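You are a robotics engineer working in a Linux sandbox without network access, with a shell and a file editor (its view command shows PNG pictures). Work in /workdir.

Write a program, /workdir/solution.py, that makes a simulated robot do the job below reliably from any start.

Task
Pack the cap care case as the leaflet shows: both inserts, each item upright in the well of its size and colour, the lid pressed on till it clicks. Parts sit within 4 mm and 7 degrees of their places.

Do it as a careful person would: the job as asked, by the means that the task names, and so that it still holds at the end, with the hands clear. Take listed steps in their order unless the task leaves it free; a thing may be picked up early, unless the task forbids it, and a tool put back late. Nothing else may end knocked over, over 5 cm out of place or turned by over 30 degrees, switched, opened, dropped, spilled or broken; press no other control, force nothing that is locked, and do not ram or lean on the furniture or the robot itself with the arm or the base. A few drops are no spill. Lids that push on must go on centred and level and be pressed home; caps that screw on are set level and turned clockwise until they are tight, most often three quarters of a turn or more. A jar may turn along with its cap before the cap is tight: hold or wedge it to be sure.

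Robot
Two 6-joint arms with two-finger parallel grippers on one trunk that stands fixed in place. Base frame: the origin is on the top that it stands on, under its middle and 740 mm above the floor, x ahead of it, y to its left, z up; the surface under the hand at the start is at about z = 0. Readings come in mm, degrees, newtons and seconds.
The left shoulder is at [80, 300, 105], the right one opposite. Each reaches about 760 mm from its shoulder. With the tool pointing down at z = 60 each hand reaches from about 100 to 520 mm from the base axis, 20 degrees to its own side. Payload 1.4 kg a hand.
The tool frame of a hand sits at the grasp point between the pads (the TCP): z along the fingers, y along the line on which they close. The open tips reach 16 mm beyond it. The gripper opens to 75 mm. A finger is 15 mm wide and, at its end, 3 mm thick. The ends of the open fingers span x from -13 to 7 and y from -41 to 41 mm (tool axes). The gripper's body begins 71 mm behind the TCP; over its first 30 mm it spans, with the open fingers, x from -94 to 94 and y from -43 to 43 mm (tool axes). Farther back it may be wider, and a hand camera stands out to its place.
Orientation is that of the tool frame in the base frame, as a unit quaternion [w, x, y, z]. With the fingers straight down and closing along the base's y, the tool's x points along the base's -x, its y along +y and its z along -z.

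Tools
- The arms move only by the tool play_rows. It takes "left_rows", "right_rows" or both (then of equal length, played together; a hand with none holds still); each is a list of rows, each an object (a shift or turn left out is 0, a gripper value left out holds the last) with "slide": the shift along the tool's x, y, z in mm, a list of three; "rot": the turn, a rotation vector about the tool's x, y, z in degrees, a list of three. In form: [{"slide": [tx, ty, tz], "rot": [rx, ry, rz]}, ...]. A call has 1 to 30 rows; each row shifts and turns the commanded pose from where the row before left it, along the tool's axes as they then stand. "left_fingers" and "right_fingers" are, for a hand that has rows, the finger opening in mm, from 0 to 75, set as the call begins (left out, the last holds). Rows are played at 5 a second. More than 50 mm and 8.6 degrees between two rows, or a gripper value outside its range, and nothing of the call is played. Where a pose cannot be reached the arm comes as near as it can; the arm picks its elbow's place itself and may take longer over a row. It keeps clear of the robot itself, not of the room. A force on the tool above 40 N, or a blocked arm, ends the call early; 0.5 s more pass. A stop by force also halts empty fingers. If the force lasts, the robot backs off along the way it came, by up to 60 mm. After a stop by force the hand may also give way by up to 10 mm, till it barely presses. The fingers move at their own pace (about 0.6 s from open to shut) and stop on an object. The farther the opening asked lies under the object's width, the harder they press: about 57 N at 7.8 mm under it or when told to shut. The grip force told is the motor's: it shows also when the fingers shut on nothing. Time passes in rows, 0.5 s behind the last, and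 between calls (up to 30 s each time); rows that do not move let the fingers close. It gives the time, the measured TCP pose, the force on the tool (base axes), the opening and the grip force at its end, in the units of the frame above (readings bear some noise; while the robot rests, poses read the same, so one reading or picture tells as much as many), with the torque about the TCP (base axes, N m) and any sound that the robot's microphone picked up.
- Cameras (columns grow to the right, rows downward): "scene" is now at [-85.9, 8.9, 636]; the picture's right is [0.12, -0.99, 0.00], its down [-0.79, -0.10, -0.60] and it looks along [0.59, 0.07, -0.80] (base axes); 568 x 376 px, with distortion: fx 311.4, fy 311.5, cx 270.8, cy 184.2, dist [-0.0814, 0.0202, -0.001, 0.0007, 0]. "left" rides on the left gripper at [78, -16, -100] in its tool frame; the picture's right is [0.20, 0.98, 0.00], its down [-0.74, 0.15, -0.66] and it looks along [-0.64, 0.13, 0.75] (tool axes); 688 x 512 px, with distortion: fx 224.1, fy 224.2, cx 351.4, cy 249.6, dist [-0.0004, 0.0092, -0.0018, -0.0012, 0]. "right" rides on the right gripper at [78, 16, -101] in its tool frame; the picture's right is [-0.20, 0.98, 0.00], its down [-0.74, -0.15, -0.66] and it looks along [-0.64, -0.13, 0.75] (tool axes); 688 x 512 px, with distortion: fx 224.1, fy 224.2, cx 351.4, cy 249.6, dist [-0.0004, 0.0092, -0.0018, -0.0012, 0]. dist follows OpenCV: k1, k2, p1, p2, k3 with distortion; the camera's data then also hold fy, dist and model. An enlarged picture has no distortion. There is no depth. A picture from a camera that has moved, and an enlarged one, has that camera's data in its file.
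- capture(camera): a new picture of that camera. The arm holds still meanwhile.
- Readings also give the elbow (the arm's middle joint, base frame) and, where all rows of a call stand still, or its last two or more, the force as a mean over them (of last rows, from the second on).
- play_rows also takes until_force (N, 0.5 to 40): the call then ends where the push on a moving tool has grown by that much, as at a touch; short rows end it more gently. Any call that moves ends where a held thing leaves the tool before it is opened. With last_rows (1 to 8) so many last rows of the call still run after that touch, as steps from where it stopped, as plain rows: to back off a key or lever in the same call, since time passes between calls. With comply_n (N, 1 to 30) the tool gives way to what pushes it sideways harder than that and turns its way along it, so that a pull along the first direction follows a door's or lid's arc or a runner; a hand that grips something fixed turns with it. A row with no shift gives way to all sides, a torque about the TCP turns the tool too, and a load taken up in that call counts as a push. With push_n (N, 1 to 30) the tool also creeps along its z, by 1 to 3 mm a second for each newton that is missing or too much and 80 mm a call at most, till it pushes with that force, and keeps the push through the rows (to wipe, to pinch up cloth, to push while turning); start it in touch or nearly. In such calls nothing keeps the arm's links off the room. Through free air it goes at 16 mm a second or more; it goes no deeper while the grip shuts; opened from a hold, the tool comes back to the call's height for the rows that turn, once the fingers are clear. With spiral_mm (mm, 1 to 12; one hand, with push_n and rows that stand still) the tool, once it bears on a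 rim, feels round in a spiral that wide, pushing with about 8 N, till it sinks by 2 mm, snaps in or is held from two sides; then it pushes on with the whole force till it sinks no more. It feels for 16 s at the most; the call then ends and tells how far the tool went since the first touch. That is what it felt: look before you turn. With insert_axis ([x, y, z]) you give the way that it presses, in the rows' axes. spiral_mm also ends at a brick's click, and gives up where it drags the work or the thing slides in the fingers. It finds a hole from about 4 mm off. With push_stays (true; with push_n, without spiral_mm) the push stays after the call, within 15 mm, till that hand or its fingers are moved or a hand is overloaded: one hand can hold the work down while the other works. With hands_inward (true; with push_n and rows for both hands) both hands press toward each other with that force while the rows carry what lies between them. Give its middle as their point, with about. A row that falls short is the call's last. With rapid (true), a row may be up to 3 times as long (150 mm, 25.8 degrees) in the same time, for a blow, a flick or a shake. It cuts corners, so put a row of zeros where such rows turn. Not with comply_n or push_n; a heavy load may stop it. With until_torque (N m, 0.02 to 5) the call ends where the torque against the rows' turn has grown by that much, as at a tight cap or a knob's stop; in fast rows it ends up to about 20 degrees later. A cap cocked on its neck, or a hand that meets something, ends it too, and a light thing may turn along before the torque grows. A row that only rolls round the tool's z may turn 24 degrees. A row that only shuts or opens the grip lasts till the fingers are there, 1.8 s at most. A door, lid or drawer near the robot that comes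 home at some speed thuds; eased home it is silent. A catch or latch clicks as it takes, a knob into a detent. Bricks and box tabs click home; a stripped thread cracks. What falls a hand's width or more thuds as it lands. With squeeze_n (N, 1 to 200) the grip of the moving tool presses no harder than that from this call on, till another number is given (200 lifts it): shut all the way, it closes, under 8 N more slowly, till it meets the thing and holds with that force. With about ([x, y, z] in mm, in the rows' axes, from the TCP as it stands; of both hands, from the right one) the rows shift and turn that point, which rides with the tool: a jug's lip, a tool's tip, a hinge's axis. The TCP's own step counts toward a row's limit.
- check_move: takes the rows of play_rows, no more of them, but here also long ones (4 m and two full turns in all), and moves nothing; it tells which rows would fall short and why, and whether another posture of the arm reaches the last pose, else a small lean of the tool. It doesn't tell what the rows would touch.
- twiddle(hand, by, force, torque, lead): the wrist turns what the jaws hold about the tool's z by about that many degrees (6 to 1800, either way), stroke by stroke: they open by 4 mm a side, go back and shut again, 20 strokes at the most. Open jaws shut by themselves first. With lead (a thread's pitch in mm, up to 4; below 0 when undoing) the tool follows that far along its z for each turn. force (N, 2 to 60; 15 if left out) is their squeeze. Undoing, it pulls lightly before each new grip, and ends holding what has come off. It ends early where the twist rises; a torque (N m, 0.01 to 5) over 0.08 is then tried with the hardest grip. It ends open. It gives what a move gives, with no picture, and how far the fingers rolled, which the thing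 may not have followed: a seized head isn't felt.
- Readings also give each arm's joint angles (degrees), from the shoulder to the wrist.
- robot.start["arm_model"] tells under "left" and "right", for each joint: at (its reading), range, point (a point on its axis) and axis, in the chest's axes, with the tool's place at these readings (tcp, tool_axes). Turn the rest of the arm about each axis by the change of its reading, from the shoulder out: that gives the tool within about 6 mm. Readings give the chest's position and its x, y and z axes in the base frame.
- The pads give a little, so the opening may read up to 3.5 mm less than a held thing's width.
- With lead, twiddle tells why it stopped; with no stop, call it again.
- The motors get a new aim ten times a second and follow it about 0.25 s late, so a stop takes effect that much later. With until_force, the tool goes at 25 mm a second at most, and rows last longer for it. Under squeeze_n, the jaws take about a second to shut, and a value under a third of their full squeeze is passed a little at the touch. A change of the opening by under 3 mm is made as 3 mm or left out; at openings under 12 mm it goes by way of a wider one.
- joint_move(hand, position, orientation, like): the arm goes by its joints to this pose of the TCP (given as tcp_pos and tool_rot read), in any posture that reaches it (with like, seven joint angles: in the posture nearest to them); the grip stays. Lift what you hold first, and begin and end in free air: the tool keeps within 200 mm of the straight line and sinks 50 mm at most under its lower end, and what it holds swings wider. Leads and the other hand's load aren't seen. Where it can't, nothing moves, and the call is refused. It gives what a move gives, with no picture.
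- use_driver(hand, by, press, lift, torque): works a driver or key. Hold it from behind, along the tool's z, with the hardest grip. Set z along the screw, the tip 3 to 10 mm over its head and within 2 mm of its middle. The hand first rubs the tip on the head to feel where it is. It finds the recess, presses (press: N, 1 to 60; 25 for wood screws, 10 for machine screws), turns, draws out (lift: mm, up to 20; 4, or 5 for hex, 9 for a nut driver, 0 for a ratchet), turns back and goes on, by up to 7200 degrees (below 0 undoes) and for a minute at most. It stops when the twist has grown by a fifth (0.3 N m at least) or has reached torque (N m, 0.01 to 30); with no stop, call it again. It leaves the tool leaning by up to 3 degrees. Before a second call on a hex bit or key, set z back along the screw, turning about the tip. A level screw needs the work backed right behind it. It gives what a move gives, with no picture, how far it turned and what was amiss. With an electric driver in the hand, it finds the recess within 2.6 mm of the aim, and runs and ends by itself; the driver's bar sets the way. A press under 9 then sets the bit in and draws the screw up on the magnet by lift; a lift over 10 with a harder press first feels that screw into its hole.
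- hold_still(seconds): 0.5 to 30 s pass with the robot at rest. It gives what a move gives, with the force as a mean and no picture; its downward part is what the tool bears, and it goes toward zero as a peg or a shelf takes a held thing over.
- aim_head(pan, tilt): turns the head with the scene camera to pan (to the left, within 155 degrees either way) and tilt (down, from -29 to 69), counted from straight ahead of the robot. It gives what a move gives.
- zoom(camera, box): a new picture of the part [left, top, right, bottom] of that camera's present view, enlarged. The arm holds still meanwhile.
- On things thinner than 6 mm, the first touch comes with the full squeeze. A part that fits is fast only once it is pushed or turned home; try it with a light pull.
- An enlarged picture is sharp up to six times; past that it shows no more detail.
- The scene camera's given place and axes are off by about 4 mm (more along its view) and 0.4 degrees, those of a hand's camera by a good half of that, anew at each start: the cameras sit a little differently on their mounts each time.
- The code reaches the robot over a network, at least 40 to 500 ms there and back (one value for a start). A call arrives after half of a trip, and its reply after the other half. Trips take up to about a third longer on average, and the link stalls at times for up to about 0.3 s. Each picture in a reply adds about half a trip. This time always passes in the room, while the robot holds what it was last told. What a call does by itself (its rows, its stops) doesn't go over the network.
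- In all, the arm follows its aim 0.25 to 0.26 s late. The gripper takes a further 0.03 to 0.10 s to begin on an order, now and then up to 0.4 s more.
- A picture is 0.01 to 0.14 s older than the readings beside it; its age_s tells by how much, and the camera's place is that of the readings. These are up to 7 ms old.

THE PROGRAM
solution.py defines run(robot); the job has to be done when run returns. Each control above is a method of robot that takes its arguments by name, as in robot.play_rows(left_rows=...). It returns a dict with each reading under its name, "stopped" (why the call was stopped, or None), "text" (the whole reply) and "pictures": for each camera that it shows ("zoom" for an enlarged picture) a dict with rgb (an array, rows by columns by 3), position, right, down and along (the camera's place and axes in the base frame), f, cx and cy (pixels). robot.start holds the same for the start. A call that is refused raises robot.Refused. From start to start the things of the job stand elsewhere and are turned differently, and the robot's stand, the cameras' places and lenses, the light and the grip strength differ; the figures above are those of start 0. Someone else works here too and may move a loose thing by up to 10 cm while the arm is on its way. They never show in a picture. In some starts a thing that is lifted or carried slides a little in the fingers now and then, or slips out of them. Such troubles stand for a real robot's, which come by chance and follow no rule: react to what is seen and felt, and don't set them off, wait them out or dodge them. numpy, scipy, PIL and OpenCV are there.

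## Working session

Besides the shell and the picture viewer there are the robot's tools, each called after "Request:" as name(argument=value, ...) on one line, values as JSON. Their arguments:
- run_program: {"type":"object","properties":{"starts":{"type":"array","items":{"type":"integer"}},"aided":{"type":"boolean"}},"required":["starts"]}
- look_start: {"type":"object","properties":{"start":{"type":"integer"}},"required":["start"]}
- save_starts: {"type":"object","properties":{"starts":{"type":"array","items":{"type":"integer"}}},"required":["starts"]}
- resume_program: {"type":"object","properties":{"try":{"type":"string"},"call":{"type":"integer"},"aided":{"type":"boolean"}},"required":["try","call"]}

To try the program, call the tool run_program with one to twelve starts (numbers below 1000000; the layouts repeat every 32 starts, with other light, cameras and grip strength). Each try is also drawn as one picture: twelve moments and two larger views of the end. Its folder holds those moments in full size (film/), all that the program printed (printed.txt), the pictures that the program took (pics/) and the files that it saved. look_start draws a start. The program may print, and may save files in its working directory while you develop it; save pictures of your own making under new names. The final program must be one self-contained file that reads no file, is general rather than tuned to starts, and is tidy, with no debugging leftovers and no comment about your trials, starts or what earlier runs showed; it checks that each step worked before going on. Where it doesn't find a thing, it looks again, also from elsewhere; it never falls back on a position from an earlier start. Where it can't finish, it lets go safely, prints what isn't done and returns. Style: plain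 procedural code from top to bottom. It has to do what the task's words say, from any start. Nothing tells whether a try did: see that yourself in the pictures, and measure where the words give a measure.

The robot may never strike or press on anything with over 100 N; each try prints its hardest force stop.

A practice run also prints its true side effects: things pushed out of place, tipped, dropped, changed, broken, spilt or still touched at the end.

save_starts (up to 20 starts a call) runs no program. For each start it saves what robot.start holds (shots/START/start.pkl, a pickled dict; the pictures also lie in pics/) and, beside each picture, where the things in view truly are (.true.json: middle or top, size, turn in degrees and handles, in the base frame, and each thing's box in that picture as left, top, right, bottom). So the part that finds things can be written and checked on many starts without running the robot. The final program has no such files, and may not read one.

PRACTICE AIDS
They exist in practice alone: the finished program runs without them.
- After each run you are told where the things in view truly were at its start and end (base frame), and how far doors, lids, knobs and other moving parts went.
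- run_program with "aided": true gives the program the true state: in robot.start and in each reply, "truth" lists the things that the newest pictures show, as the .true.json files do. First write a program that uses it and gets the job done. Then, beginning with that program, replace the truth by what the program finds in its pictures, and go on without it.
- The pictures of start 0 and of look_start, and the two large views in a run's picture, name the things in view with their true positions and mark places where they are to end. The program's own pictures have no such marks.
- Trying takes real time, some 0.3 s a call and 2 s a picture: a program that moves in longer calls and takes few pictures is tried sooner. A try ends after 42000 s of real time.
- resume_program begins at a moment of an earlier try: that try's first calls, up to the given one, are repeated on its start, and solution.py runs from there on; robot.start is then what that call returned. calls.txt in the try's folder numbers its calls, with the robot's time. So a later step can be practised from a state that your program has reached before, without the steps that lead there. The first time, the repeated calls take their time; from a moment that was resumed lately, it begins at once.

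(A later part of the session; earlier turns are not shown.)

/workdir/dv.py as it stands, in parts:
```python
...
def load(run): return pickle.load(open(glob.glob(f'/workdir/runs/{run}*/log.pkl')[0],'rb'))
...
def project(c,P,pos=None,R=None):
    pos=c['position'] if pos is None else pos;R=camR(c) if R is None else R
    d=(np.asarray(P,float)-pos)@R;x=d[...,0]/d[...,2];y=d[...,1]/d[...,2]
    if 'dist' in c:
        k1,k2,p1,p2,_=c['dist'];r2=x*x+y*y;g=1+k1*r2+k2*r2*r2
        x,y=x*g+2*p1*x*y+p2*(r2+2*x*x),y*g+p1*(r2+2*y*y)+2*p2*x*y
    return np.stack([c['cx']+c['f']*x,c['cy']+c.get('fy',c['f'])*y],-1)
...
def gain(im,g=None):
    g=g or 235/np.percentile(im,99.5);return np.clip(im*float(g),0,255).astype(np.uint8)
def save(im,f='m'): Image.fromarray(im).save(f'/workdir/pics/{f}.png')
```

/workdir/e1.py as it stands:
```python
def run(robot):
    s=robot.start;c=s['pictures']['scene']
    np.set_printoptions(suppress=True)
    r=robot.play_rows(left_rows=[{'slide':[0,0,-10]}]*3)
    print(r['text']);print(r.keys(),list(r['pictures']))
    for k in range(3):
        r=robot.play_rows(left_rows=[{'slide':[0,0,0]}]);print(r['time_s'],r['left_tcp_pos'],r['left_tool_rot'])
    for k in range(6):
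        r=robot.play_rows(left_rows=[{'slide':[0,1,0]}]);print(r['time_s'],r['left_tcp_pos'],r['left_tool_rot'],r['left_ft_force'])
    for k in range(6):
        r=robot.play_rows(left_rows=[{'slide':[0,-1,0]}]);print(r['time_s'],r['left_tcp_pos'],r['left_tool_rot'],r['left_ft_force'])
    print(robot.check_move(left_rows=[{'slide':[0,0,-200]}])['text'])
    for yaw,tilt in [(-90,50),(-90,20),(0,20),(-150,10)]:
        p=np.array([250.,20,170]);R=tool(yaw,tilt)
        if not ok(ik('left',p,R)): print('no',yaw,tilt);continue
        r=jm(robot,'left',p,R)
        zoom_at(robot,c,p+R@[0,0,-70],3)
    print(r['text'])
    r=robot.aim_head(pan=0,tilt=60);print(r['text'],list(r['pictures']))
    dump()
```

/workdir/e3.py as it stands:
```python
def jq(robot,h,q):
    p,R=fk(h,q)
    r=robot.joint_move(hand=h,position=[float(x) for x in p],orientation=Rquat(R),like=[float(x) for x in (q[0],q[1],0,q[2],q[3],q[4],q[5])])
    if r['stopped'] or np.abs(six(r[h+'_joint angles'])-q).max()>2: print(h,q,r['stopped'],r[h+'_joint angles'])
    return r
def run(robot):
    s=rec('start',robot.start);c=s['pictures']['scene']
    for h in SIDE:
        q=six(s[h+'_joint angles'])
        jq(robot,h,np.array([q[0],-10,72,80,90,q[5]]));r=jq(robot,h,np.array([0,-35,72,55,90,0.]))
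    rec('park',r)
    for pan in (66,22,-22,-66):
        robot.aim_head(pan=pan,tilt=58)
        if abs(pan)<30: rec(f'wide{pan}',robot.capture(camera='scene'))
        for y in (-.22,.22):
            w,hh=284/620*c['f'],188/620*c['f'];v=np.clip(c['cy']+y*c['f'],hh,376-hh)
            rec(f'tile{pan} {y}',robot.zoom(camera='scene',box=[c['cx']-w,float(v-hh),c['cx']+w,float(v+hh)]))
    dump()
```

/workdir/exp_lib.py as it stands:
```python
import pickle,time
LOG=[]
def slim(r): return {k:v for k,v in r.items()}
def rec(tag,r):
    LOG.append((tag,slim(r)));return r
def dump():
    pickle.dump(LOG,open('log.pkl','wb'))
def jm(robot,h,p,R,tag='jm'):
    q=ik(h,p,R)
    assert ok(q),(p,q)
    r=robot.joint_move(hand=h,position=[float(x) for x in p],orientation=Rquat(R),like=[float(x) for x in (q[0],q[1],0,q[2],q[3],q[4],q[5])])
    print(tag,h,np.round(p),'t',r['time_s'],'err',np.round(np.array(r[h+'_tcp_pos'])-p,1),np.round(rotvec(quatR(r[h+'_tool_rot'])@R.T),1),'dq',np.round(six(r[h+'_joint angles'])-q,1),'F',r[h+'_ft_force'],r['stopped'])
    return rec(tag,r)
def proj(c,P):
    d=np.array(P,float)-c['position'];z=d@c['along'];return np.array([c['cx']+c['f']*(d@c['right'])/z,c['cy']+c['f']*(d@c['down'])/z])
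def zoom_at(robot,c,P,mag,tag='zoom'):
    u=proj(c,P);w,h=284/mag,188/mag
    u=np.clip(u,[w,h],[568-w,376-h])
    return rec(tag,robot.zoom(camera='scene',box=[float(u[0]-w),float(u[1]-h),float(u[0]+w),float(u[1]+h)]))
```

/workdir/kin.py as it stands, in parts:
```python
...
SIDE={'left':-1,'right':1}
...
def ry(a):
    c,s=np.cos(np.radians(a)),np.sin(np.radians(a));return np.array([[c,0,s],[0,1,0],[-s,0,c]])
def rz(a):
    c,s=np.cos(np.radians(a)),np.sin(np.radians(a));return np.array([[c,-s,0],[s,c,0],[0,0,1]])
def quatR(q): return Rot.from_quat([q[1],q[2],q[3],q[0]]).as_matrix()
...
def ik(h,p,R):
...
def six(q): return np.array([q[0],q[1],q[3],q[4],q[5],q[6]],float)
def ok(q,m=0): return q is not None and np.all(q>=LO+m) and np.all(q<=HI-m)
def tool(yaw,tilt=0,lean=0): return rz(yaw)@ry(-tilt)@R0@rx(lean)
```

View /workdir/pics/m.png

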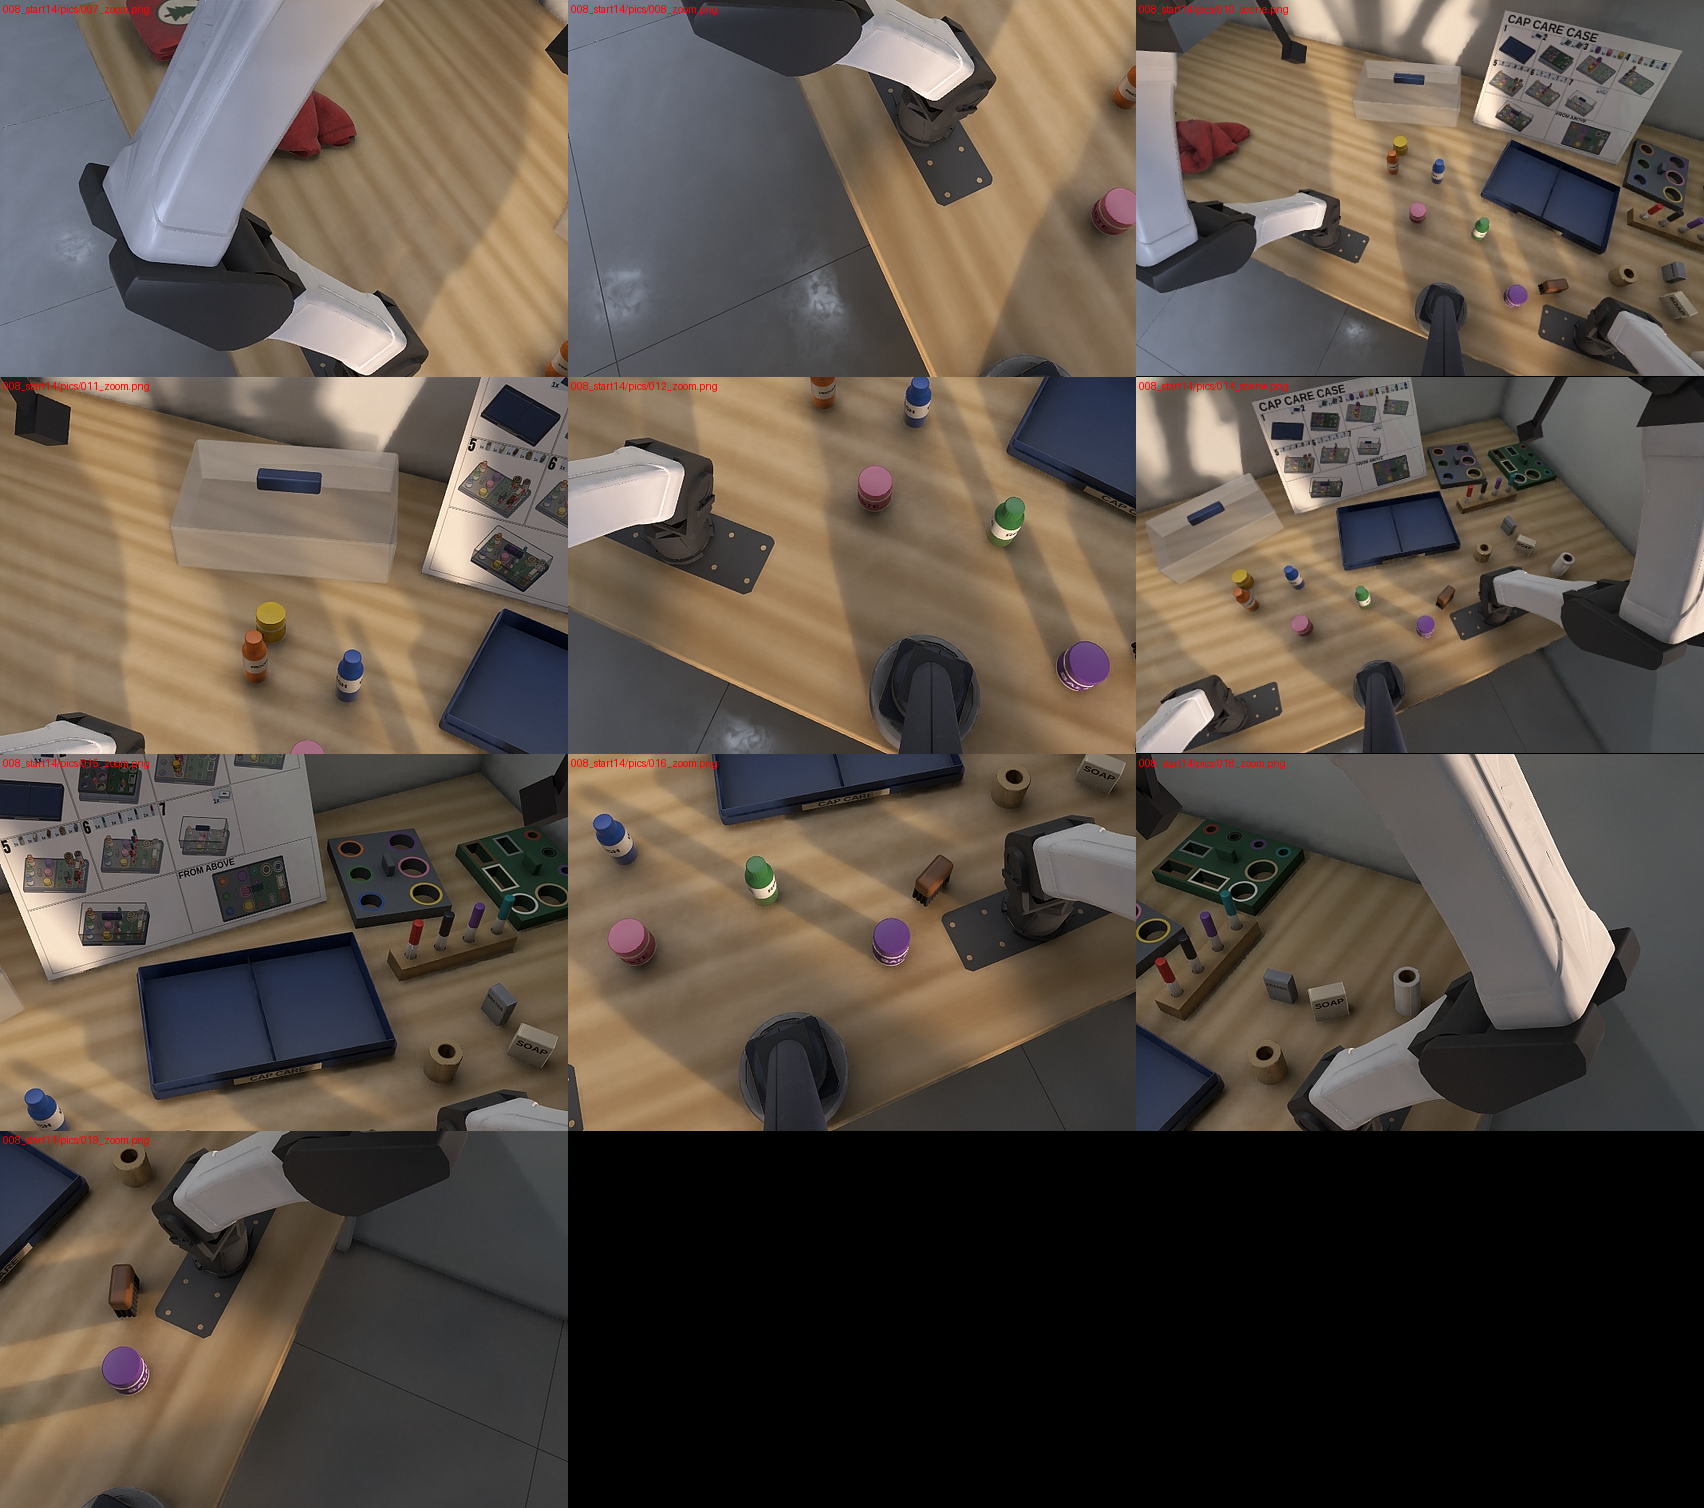

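```bash
cd /workdir; python3 - <<'E'
s=open('e3.py').read()
open('exp_lib.py','a').write(s[:s.index('def run')])
E
cat > e4.py <<'E'
def shot(robot,c0,P,f,tag):
    d=np.array(P,float)-[-80,0,630]
    pan=np.degrees(np.arctan2(d[1],d[0]));tilt=min(68,np.degrees(np.arctan2(-d[2],np.hypot(d[0],d[1]))))
    r=robot.aim_head(pan=float(pan),tilt=float(tilt))
    w,h=284/f*c0['f'],188/f*c0['f']
    r=robot.zoom(camera='scene',box=[c0['cx']-w,c0['cy']-h,c0['cx']+w,c0['cy']+h]);rec(tag,r)
    for t in r['truth']: TT[t['name']]=t
TT={}
def run(robot):
    s=rec('start',robot.start);c=s['pictures']['scene']
    for t in s['truth']: TT[t['name']]=t
    for h in SIDE:
        q=six(s[h+'_joint angles'])
        jq(robot,h,np.array([q[0],-10,72,80,90,q[5]]));r=jq(robot,h,np.array([0,-35,72,55,90,0.]))
    for pan in (100,70,-70,-100):
        robot.aim_head(pan=pan,tilt=50);r=robot.capture(camera='scene')
        for t in r['truth']: TT[t['name']]=t
    print([t for n,t in TT.items() if n not in [t['name'] for t in s['truth']]])
    for n in list(TT):
        if 'fabric' in n and 'black' not in n: continue
        shot(robot,c,TT[n]['centre'],1100 if 'case' in n or 'lid' in n else 1720,'z '+n)
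    for i,(dx,dy) in enumerate([(-1,-1),(-1,1),(1,1),(1,-1),(0,-1)]):
        shot(robot,c,np.array(TT['care case']['centre'])+rz(-99)@[dx*90,dy*50,0],1720,f'case{i}')
    rec('truth',TT)
    # gripper side views
    for i,(yaw,tilt,lean) in enumerate([(-90,30,-30),(-90,10,0),(0,40,0),(-45,20,0)]):
        p=np.array([260.,60,150]);R=tool(yaw,tilt,lean)
        if not ok(ik('left',p,R)): print('no',i,ik('left',p,R));continue
        if i==0: jq(robot,'left',np.array([30,-10,72,80,90,0]))
        jm(robot,'left',p,R,f'gp{i}');shot(robot,c,p+R@[0,0,-60],1000,f'g{i}')
    for i,(p,yaw,tilt) in enumerate([((400,200,190),20,25),((400,330,180),-10,20),((250,0,150),-45,10),((330,-50,160),-80,20)]):
        R=tool(yaw,tilt)
        if not ok(ik('left',p,R)): print('no',i);continue
        jm(robot,'left',np.array(p,float),R,f'hp{i}');rec(f'h{i}',robot.capture(camera='left'))
    rec('hz',robot.zoom(camera='left',box=[230,110,450,275]))
    print({k:v for k,v in LOG[-1][1]['pictures']['zoom'].items() if k!='rgb'},LOG[-1][1]['pictures']['zoom']['rgb'].shape)
    dump()
E
cat kin.py exp_lib.py e4.py > solution.py
```

```text
(no output)
```

Request:
run_program(starts=[14], aided=true)

```text
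start 14: the program ran to its end; ended at 80 s after 76 calls; force stops 0; side effects: none; picture: runs/009_start14/film.png
truly, at the start (base frame, mm): care case middle [368.0, -175.0, 16.0], turned -99.0 degrees; grey insert middle [545.0, -449.0, 21.0], turned -101.0 degrees; wash bottle middle [304.0, 109.0, 39.0], turned 39.0 degrees; rinse bottle middle [193.0, -28.0, 39.0], turned -18.0 degrees; proofer bottle middle [288.0, 226.0, 39.0], turned 155.0 degrees; wax jar middle [355.0, 234.0, 22.0], turned 45.0 degrees; paste jar middle [183.0, 118.0, 22.0], turned 69.0 degrees; balm jar middle [81.0, -135.0, 22.0], turned -92.0 degrees; green insert middle [465.0, -652.0, 21.0], turned 89.0 degrees; red fabric pen middle [373.0, -396.0, 44.0], turned -92.0 degrees; black fabric pen middle [372.0, -441.0, 44.0], turned -92.0 degrees; purple fabric pen middle [370.0, -486.0, 44.0], turned -92.0 degrees; teal fabric pen middle [368.0, -531.0, 44.0], turned -92.0 degrees; suede eraser middle [255.0, -461.0, 22.0], turned 96.0 degrees; sweatband tape middle [206.0, -351.0, 21.0], turned -81.0 degrees; felt brush middle [129.0, -207.0, 22.0], turned 27.0 degrees
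truly, at the end (base frame, mm): care case middle [368.0, -175.0, 16.0], turned -99.0 degrees; grey insert middle [545.0, -449.0, 21.0], turned -101.0 degrees; wash bottle middle [304.0, 109.0, 39.0], turned 39.0 degrees; rinse bottle middle [193.0, -28.0, 39.0], turned -18.0 degrees; proofer bottle middle [288.0, 226.0, 39.0], turned 155.0 degrees; wax jar middle [355.0, 234.0, 22.0], turned 45.0 degrees; paste jar middle [183.0, 118.0, 22.0], turned 69.0 degrees; balm jar middle [81.0, -135.0, 22.0], turned -92.0 degrees; green insert middle [465.0, -652.0, 21.0], turned 89.0 degrees; red fabric pen middle [373.0, -396.0, 44.0], turned -92.0 degrees; black fabric pen middle [372.0, -441.0, 44.0], turned -92.0 degrees; purple fabric pen middle [370.0, -486.0, 44.0], turned -92.0 degrees; teal fabric pen middle [368.0, -531.0, 44.0], turned -92.0 degrees; suede eraser middle [255.0, -461.0, 22.0], turned 96.0 degrees; sweatband tape middle [206.0, -351.0, 21.0], turned -81.0 degrees; felt brush middle [129.0, -207.0, 22.0], turned 27.0 degrees
[{'name': 'stain soap', 'centre': [184.0, -464.0, 22.0], 'size': [22.0, 46.0, 44.0], 'yaw': 130.0, 'tilt': 0, 'foot_top_z': [0.0, 44.0]}, {'name': 'lint refill', 'centre': [94.0, -515.0, 30.0], 'size': [34.0, 34.0, 60.0], 'yaw': 148.0, 'tilt': 0, 'foot_top_z': [0.0, 60.0]}, {'name': 'case lid', 'centre': [555.0, 288.0, 47.0], 'size': [308.0, 198.0, 94.0], 'yaw': 105.0, 'tilt': 0, 'foot_top_z': [0.0, 94.0]}]
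gp0 left [260.  60. 150.] t 60.5 err [ 0.5 -1.1  2. ] [-0.3 -0.1 -0.1] dq [-0.1 -0.1 -0.2 -0.1 -0.3 -0.1] F [1.1, -1.4, 1.9] None
gp1 left [260.  60. 150.] t 64.0 err [-1.4  1.1 -0.1] [ 0.  -0.2  0.1] dq [ 0.2 -0.5  0.6 -0.2  0.2  0.2] F [-2.6, 2.9, -2.0] None
gp2 left [260.  60. 150.] t 67.2 err [0.2 0.  0.2] [-0.   0.   0.1] dq [-0.   0.1 -0.2  0.1 -0.   0.1] F [1.5, -2.8, 1.2] None
gp3 left [260.  60. 150.] t 70.5 err [-1.3 -0.3 -0.5] [ 0.1  0.3 -0. ] dq [ 0.1  0.   0.1  0.1 -0.1  0.2] F [0.2, 0.5, 1.6] None
hp0 left [400. 200. 190.] t 73.5 err [ 0.2  0.1 -0.1] [ 0.  -0.2 -0.2] dq [-0.  -0.3  0.4 -0.5 -0.  -0.3] F [2.2, -1.0, 1.6] None
hp1 left [400. 330. 180.] t 75.2 err [ 1.1  0.3 -1.7] [0.  0.4 0.2] dq [-0.   0.5 -0.2  0.1  0.   0.1] F [4.6, 0.6, 1.7] None
hp2 left [250.   0. 150.] t 77.3 err [-0.4 -0.6  0.9] [-0.5 -0.1 -0. ] dq [ 0.  -0.3  0.2 -0.4 -0.2 -0.1] F [-1.1, 1.5, -1.3] None
hp3 left [330. -50. 160.] t 79.0 err [-1.6  0.5  1.3] [ 0.2 -0.2  0.1] dq [ 0.2 -0.2  0.1  0.2  0.3  0.1] F [-5.9, 6.3, -5.5] None
{'position': array([293.3,  53.9, 229.5]), 'right': array([ 0.9307,  0.3599, -0.0657]), 'down': array([ 0.2299, -0.4356,  0.8703]), 'along': array([ 0.2846, -0.8251, -0.4881]), 'f': 694.8, 'cx': 378.5, 'cy': 430.5, 'age_s': 0.041} (510, 688, 3)
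```

```bash
cd /workdir; python3 - <<'E'
from dv import *
L=dict(load('009'));T=L['truth']
print(list(L))
# rectify each item onto the vertical plane through its axis facing the camera
def side(c,t,w,z0,z1,res):
    p=np.array([t['centre'][0],t['centre'][1],0.]);v=p-c['position'];v[2]=0;v/=np.linalg.norm(v);e=np.array([v[1],-v[0],0])
    u,z=np.meshgrid(np.arange(-w/2,w/2,res),np.arange(z1,z0,-res))
    m=project(c,p+u[...,None]*e+z[...,None]*[0,0,1]).astype(np.float32)
    im=gain(cv2.remap(c['rgb'],m[...,0],m[...,1],cv2.INTER_CUBIC))
    d=p-c['position'];print(t['name'],'slope',(c['position'][2]-40)/np.hypot(d[0],d[1]))
    return im
ims=[gain(L[k]['pictures']['zoom']['rgb']) for k in ['z case lid','z care case','case0','case1','case2','case3']]
save(np.vstack([np.hstack(ims[:3]),np.hstack(ims[3:])]))
ims=[gain(L[k]['pictures']['left']['rgb']) for k in ['h0','h1','h2','h3']]
save(np.vstack([np.hstack(ims[:2]),np.hstack(ims[2:])]),'m2')
ims=[cv2.resize(gain(L['z '+k]['pictures']['zoom']['rgb'])[88:288,184:384],None,fx=2,fy=2,interpolation=cv2.INTER_CUBIC) for k in ['wash bottle','wax jar','black fabric pen','lint refill','sweatband tape','felt brush','stain soap','suede eraser']]
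save(np.vstack([np.hstack(ims[:4]),np.hstack(ims[4:])]),'m3')
E
```

```text
['start', 'z care case', 'z grey insert', 'z wash bottle', 'z rinse bottle', 'z proofer bottle', 'z wax jar', 'z paste jar', 'z balm jar', 'z green insert', 'z black fabric pen', 'z suede eraser', 'z sweatband tape', 'z felt brush', 'z stain soap', 'z lint refill', 'z case lid', 'case0', 'case1', 'case2', 'case3', 'case4', 'truth', 'gp0', 'g0', 'gp1', 'g1', 'gp2', 'g2', 'gp3', 'g3', 'hp0', 'h0', 'hp1', 'h1', 'hp2', 'h2', 'hp3', 'h3', 'hz']
```

View /workdir/pics/m.png

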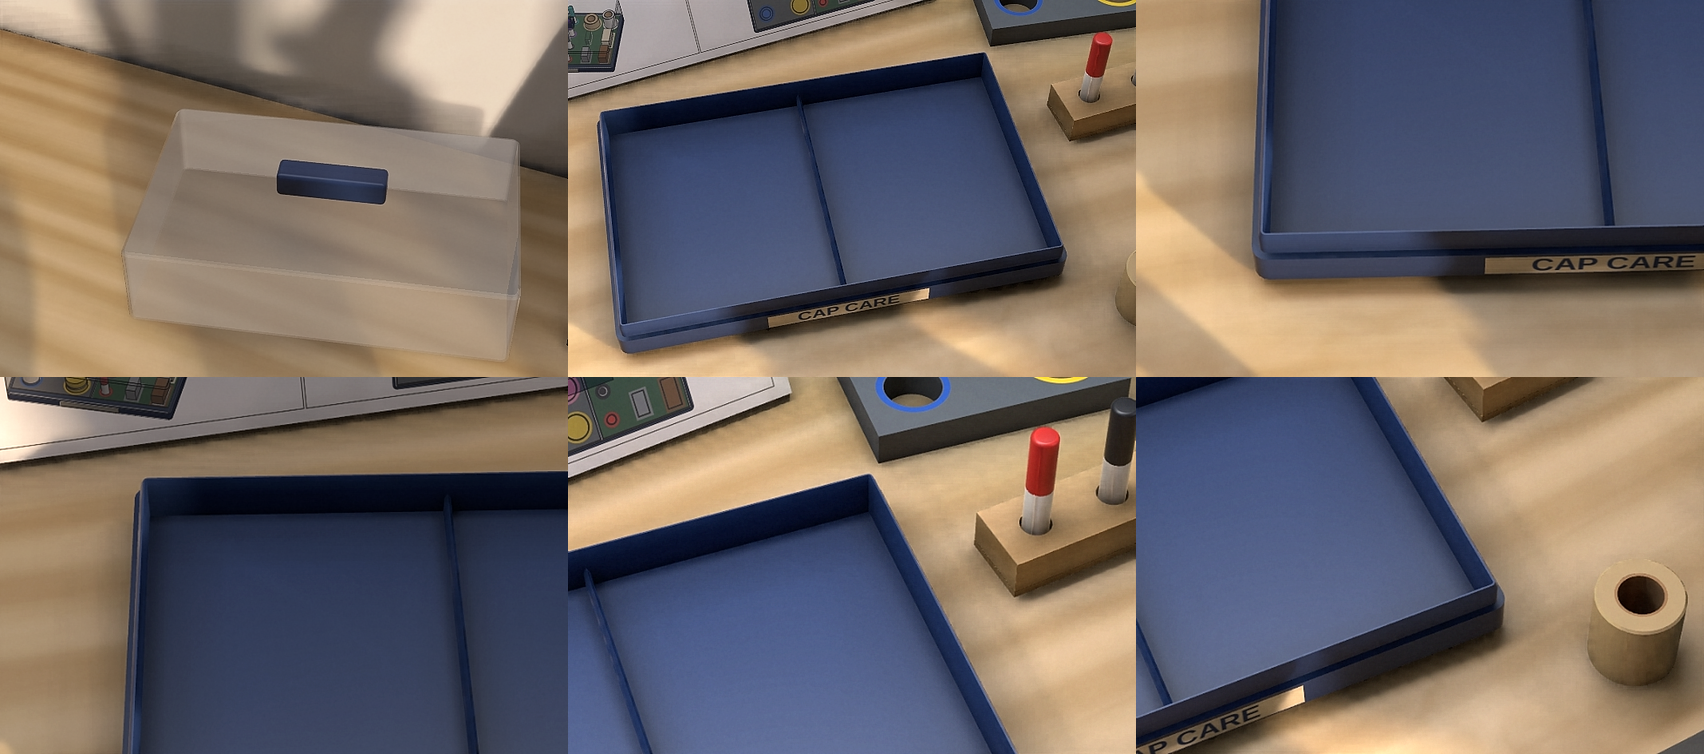

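View /workdir/pics/m2.png

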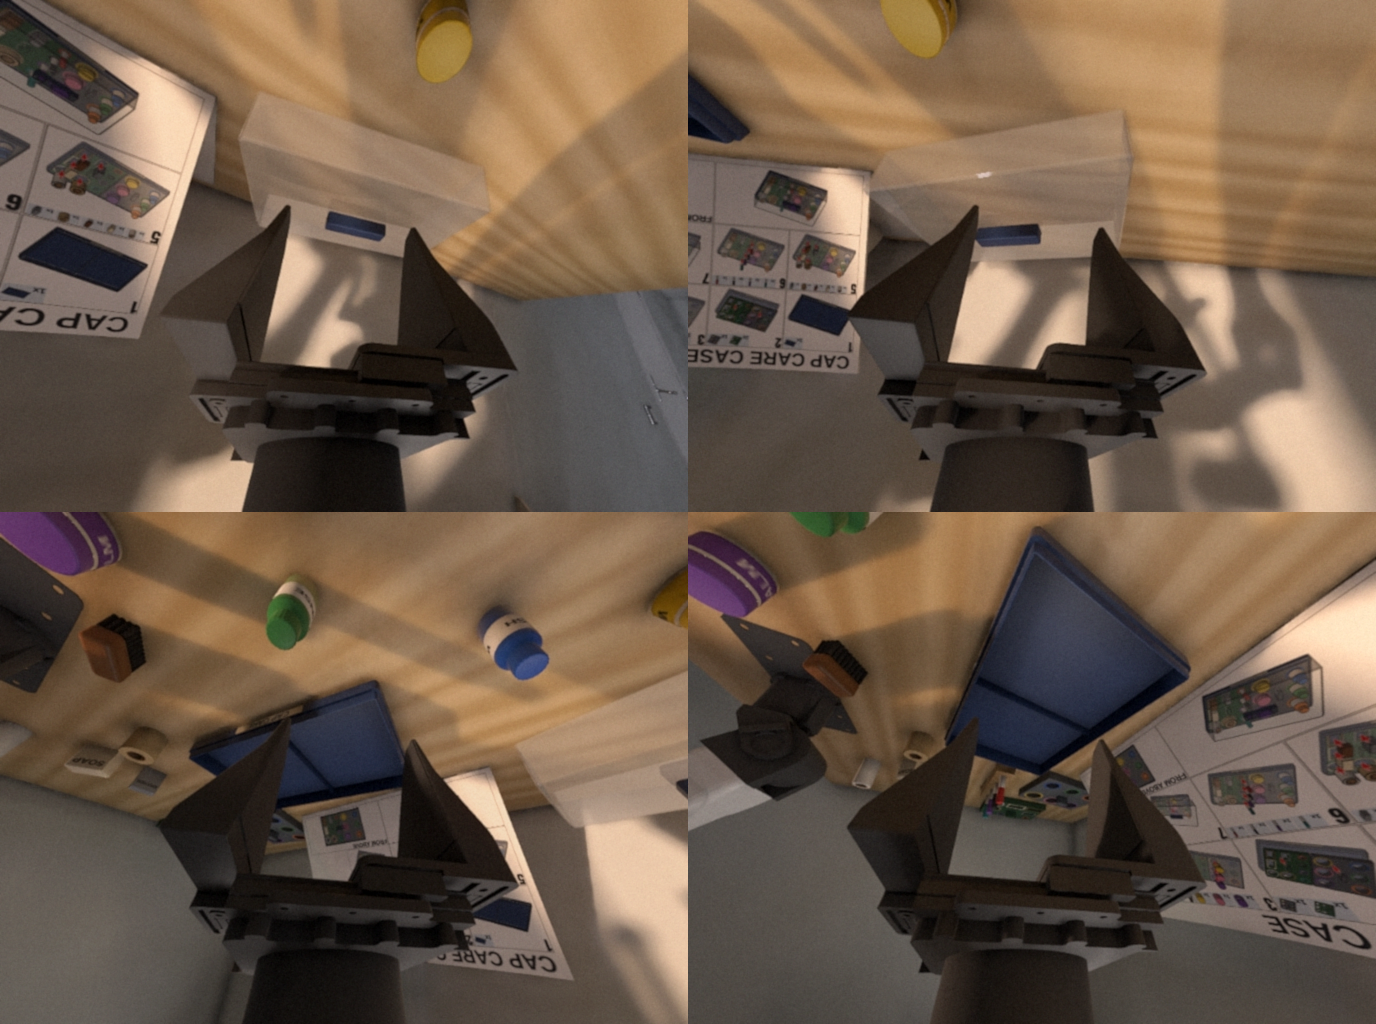

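View /workdir/pics/m3.png

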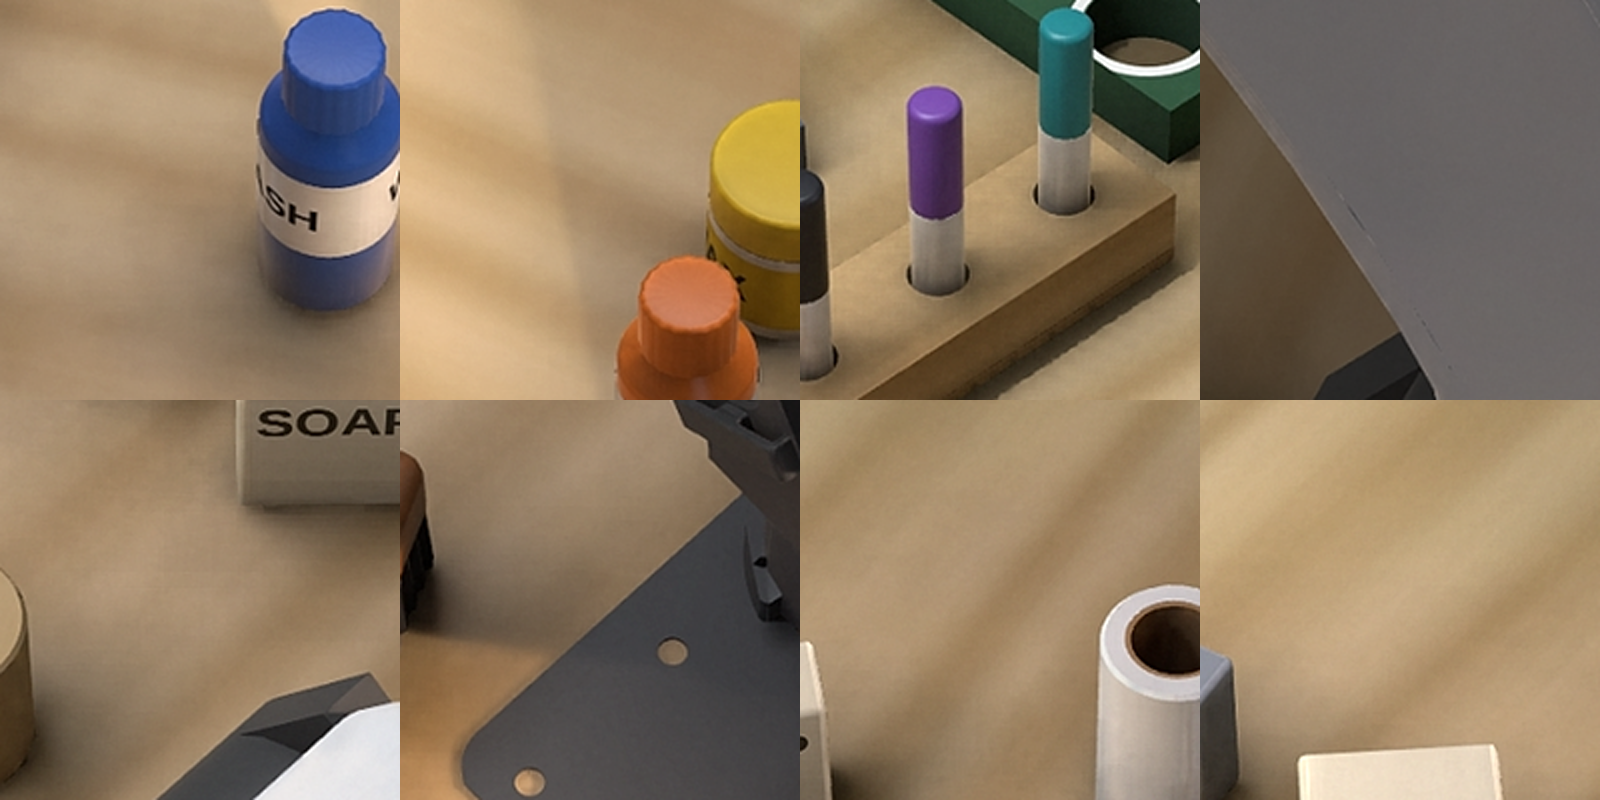

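```bash
cd /workdir
python3 - <<'E'
from dv import *
L=dict(load('009'))
A=[];
for k,v in L.items():
    if k.startswith('z ') or k.startswith('case'):
        c=v['pictures']['zoom'];a=c['along'];A.append([np.arctan2(a[1],a[0]),np.arcsin(-a[2]),*c['position']])
A=np.array(A)
from scipy.optimize import least_squares
def f(x):
    return np.concatenate([np.array([x[0],0,x[1]])+rz(np.degrees(a[0]))@([x[4],0,0]+ry(np.degrees(a[1]))@[x[2],0,x[3]])-a[2:] for a in A])
s=least_squares(f,[-160,600,50,50,0]);print(s.x,np.abs(s.fun).max())
ims=[]
for i in range(4):
    c=L[f'g{i}']['pictures']['zoom'];r=L[f'gp{i}'];p=np.array(r['left_tcp_pos']);R=quatR(r['left_tool_rot'])
    print(R.T@(p-c['position'])/np.linalg.norm(p-c['position']))
    if i<2:
        u,v=np.meshgrid(np.arange(-130,130,.4),np.arange(-200,40,.4))
        m=project(c,p+np.stack([u,0*u+45,v],-1)@R.T).astype(np.float32)
        im=gain(cv2.remap((255*(c['rgb']/255)**.6).astype(np.uint8),m[...,0],m[...,1],cv2.INTER_CUBIC))
        for x in range(-120,130,20): im[::4,int((x+130)/.4)]=(255,255,0);cv2.putText(im,str(x),(int((x+130)/.4),12),0,.4,(255,0,0))
        for z in range(-180,40,20): im[int((z+200)/.4),::4]=(255,255,0);cv2.putText(im,str(z),(0,int((z+200)/.4)),0,.4,(255,0,0))
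        ims.append(im)
save(np.hstack(ims))
E
cat > e5.py <<'E'
def shot(robot,c0,P,f,tag):
    d=np.array(P,float)-[-160,0,630]
    pan=np.degrees(np.arctan2(d[1],d[0]));tilt=min(68,np.degrees(np.arctan2(-d[2],np.hypot(d[0],d[1])-72)))
    r=robot.aim_head(pan=float(pan),tilt=float(tilt))
    w,h=284/f*c0['f'],188/f*c0['f']
    r=robot.zoom(camera='scene',box=[c0['cx']-w,c0['cy']-h,c0['cx']+w,c0['cy']+h]);rec(tag,r)
    for t in r['truth']: TT[t['name']]=t
TT={}
def run(robot):
    s=rec('start',robot.start);c=s['pictures']['scene']
    for t in s['truth']: TT[t['name']]=t
    for h in SIDE:
        q=six(s[h+'_joint angles'])
        jq(robot,h,np.array([q[0],-10,72,80,90,q[5]]));r=jq(robot,h,np.array([0,-35,72,55,90,0.]))
    for pan in (100,70,-70,-100):
        robot.aim_head(pan=pan,tilt=50);r=robot.capture(camera='scene')
        for t in r['truth']: TT[t['name']]=t
    for n in list(TT):
        shot(robot,c,TT[n]['centre'],1200 if 'case' in n else 6*c['f'],'z '+n)
    rec('truth',TT)
    dump()
E
cat kin.py exp_lib.py e5.py > solution.py
```

```text
[-160.    693.94   91.17   24.99    0.01] 0.10024561765199991
[0.47 0.17 0.87]
[0.22 0.57 0.79]
[0.07 0.08 0.99]
[-0.06  0.46  0.89]
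```

View /workdir/pics/m.png

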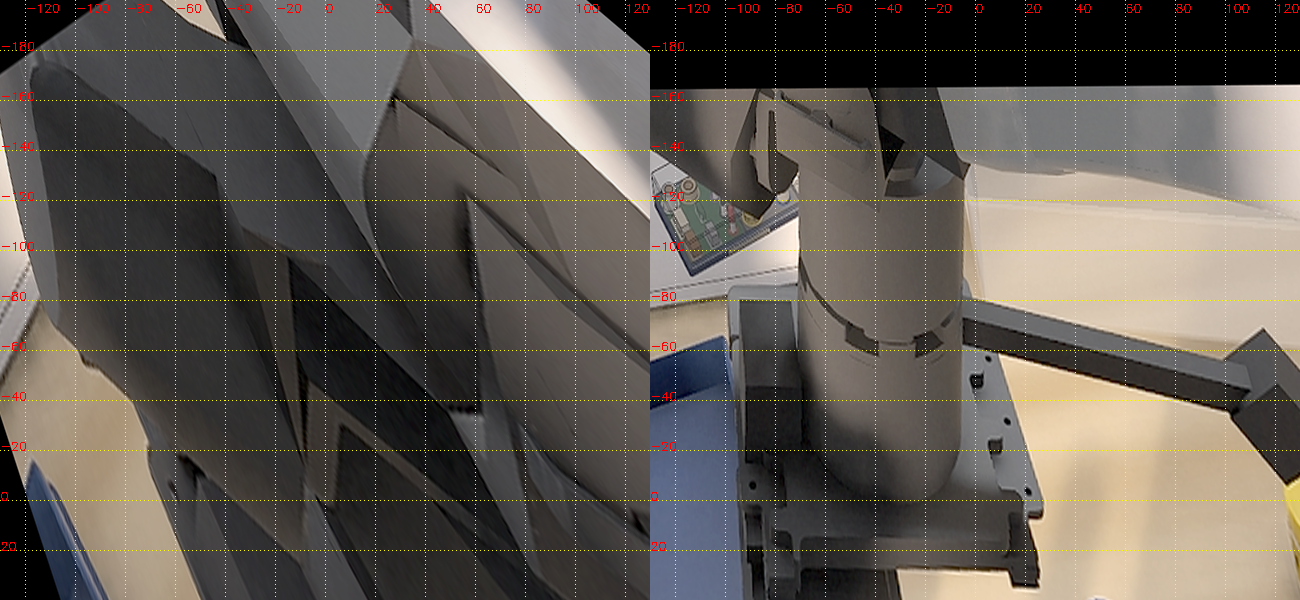

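Request:
run_program(starts=[13,4,31], aided=true)

```text
start 13: the program ran to its end; ended at 43 s after 50 calls; force stops 0; side effects: none; picture: runs/010_start13/film.png
truly, at the start (base frame, mm): care case middle [294.0, -183.0, 16.0], turned 1.0 degrees; grey insert middle [510.0, -475.0, 21.0], turned -90.0 degrees; wash bottle middle [108.0, 62.0, 39.0], turned -42.0 degrees; rinse bottle middle [284.0, -29.0, 39.0], turned -115.0 degrees; proofer bottle middle [321.0, 160.0, 39.0], turned -22.0 degrees; wax jar middle [223.0, 190.0, 22.0], turned -11.0 degrees; paste jar middle [373.0, 308.0, 22.0], turned 24.0 degrees; balm jar middle [111.0, -10.0, 22.0], turned 80.0 degrees; green insert middle [590.0, -660.0, 21.0], turned 85.0 degrees; red fabric pen middle [380.0, -419.0, 44.0], turned -94.0 degrees; black fabric pen middle [377.0, -463.0, 44.0], turned -94.0 degrees; purple fabric pen middle [374.0, -508.0, 44.0], turned -94.0 degrees; teal fabric pen middle [371.0, -553.0, 44.0], turned -94.0 degrees; suede eraser middle [306.0, -389.0, 22.0], turned 122.0 degrees; sweatband tape middle [404.0, -337.0, 21.0], turned -6.0 degrees; felt brush middle [467.0, -339.0, 22.0], turned 47.0 degrees
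truly, at the end (base frame, mm): care case middle [294.0, -183.0, 16.0], turned 1.0 degrees; grey insert middle [510.0, -475.0, 21.0], turned -90.0 degrees; wash bottle middle [108.0, 62.0, 39.0], turned -42.0 degrees; rinse bottle middle [284.0, -29.0, 39.0], turned -115.0 degrees; proofer bottle middle [321.0, 160.0, 39.0], turned -22.0 degrees; wax jar middle [223.0, 190.0, 22.0], turned -11.0 degrees; paste jar middle [373.0, 308.0, 22.0], turned 24.0 degrees; sweatband tape middle [404.0, -337.0, 21.0], turned -6.0 degrees; felt brush middle [467.0, -339.0, 22.0], turned 47.0 degrees; case lid middle [544.0, 332.0, 47.0], turned 100.0 degrees

start 4: the program ran to its end; ended at 48 s after 50 calls; force stops 0; side effects: none; picture: runs/010_start4/film.png
truly, at the start (base frame, mm): care case middle [335.0, 140.0, 16.0], turned -90.0 degrees; grey insert middle [518.0, -176.0, 21.0], turned -86.0 degrees; wash bottle middle [182.0, 242.0, 39.0], turned -116.0 degrees; rinse bottle middle [343.0, 567.0, 39.0], turned -52.0 degrees; proofer bottle middle [180.0, 581.0, 39.0], turned -92.0 degrees; wax jar middle [131.0, 119.0, 22.0], turned 80.0 degrees; paste jar middle [309.0, 438.0, 22.0], turned 143.0 degrees; balm jar middle [487.0, 188.0, 22.0], turned 87.0 degrees; green insert middle [517.0, -344.0, 21.0], turned -91.0 degrees; red fabric pen middle [315.0, -94.0, 44.0], turned -68.0 degrees; black fabric pen middle [332.0, -136.0, 44.0], turned -68.0 degrees; purple fabric pen middle [348.0, -178.0, 44.0], turned -68.0 degrees; teal fabric pen middle [365.0, -219.0, 44.0], turned -68.0 degrees; suede eraser middle [196.0, -69.0, 22.0], turned 103.0 degrees; sweatband tape middle [483.0, 75.0, 21.0], turned -112.0 degrees; felt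 brush middle [128.0, -153.0, 22.0], turned 25.0 degrees
truly, at the end (base frame, mm): care case middle [335.0, 140.0, 16.0], turned -90.0 degrees; grey insert middle [518.0, -176.0, 21.0], turned -86.0 degrees; wash bottle middle [182.0, 242.0, 39.0], turned -116.0 degrees; rinse bottle middle [343.0, 567.0, 39.0], turned -52.0 degrees; wax jar middle [131.0, 119.0, 22.0], turned 80.0 degrees; paste jar middle [309.0, 438.0, 22.0], turned 143.0 degrees; balm jar middle [487.0, 188.0, 22.0], turned 87.0 degrees; green insert middle [517.0, -344.0, 21.0], turned -91.0 degrees; red fabric pen middle [315.0, -94.0, 44.0], turned -68.0 degrees; black fabric pen middle [332.0, -136.0, 44.0], turned -68.0 degrees; purple fabric pen middle [348.0, -178.0, 44.0], turned -68.0 degrees; teal fabric pen middle [365.0, -219.0, 44.0], turned -68.0 degrees; suede eraser middle [196.0, -69.0, 22.0], turned 103.0 degrees; sweatband tape middle [483.0, 75.0, 21.0], turned -112.0 degrees; felt brush middle [128.0, -153.0, 22.0], turned 25.0 degrees; stain soap middle [372.0, -358.0, 22.0], turned -82.0 degrees

start 31: the program ran to its end; ended at 41 s after 50 calls; force stops 0; side effects: none; picture: runs/010_start31/film.png
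truly, at the start (base frame, mm): care case middle [292.0, 41.0, 16.0], turned 44.0 degrees; grey insert middle [595.0, -276.0, 21.0], turned -82.0 degrees; wash bottle middle [188.0, 319.0, 39.0], turned 152.0 degrees; rinse bottle middle [166.0, 259.0, 39.0], turned -66.0 degrees; proofer bottle middle [477.0, 281.0, 39.0], turned -15.0 degrees; wax jar middle [302.0, 357.0, 22.0], turned 48.0 degrees; paste jar middle [169.0, 504.0, 22.0], turned 81.0 degrees; balm jar middle [330.0, 285.0, 22.0], turned -172.0 degrees; green insert middle [510.0, -450.0, 21.0], turned -90.0 degrees; red fabric pen middle [365.0, -225.0, 44.0], turned -94.0 degrees; black fabric pen middle [363.0, -270.0, 44.0], turned -94.0 degrees; purple fabric pen middle [360.0, -314.0, 44.0], turned -94.0 degrees; teal fabric pen middle [357.0, -359.0, 44.0], turned -94.0 degrees; suede eraser middle [281.0, -254.0, 22.0], turned 139.0 degrees; sweatband tape middle [186.0, -231.0, 21.0], turned 34.0 degrees; felt brush middle [348.0, -450.0, 22.0], turned -159.0 degrees
truly, at the end (base frame, mm): care case middle [292.0, 41.0, 16.0], turned 44.0 degrees; grey insert middle [595.0, -276.0, 21.0], turned -82.0 degrees; rinse bottle middle [166.0, 259.0, 39.0], turned -66.0 degrees; proofer bottle middle [477.0, 281.0, 39.0], turned -15.0 degrees; wax jar middle [302.0, 357.0, 22.0], turned 48.0 degrees; balm jar middle [330.0, 285.0, 22.0], turned -172.0 degrees; green insert middle [510.0, -450.0, 21.0], turned -90.0 degrees; red fabric pen middle [365.0, -225.0, 44.0], turned -94.0 degrees; black fabric pen middle [363.0, -270.0, 44.0], turned -94.0 degrees; purple fabric pen middle [360.0, -314.0, 44.0], turned -94.0 degrees; teal fabric pen middle [357.0, -359.0, 44.0], turned -94.0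 degrees; suede eraser middle [281.0, -254.0, 22.0], turned 139.0 degrees; sweatband tape middle [186.0, -231.0, 21.0], turned 34.0 degrees; felt brush middle [348.0, -450.0, 22.0], turned -159.0 degrees; stain soap middle [238.0, -453.0, 22.0], turned -22.0 degrees; lint refill middle [232.0, -369.0, 30.0], turned 107.0 degrees
```

```bash
cd /workdir
python3 - <<'E'
from dv import *
rows=[]
for s in ['010_start31','010_start4']:
    L=dict(load(s));T=L['truth']
    ims=[]
    for k in ['proofer bottle','wax jar','red fabric pen','lint refill','sweatband tape','felt brush','stain soap','suede eraser']:
        c=L['z '+k]['pictures']['zoom'];u=project(c,T[k]['centre'])
        im=cv2.getRectSubPix(gain(c['rgb']),(160,200),tuple(map(float,u)))
        ims.append(cv2.resize(im,None,fx=2.5,fy=2.5,interpolation=cv2.INTER_CUBIC))
    rows+=[np.hstack(ims[:4]),np.hstack(ims[4:])]
save(np.vstack(rows[:2]))
E
```

```text
(no output)
```

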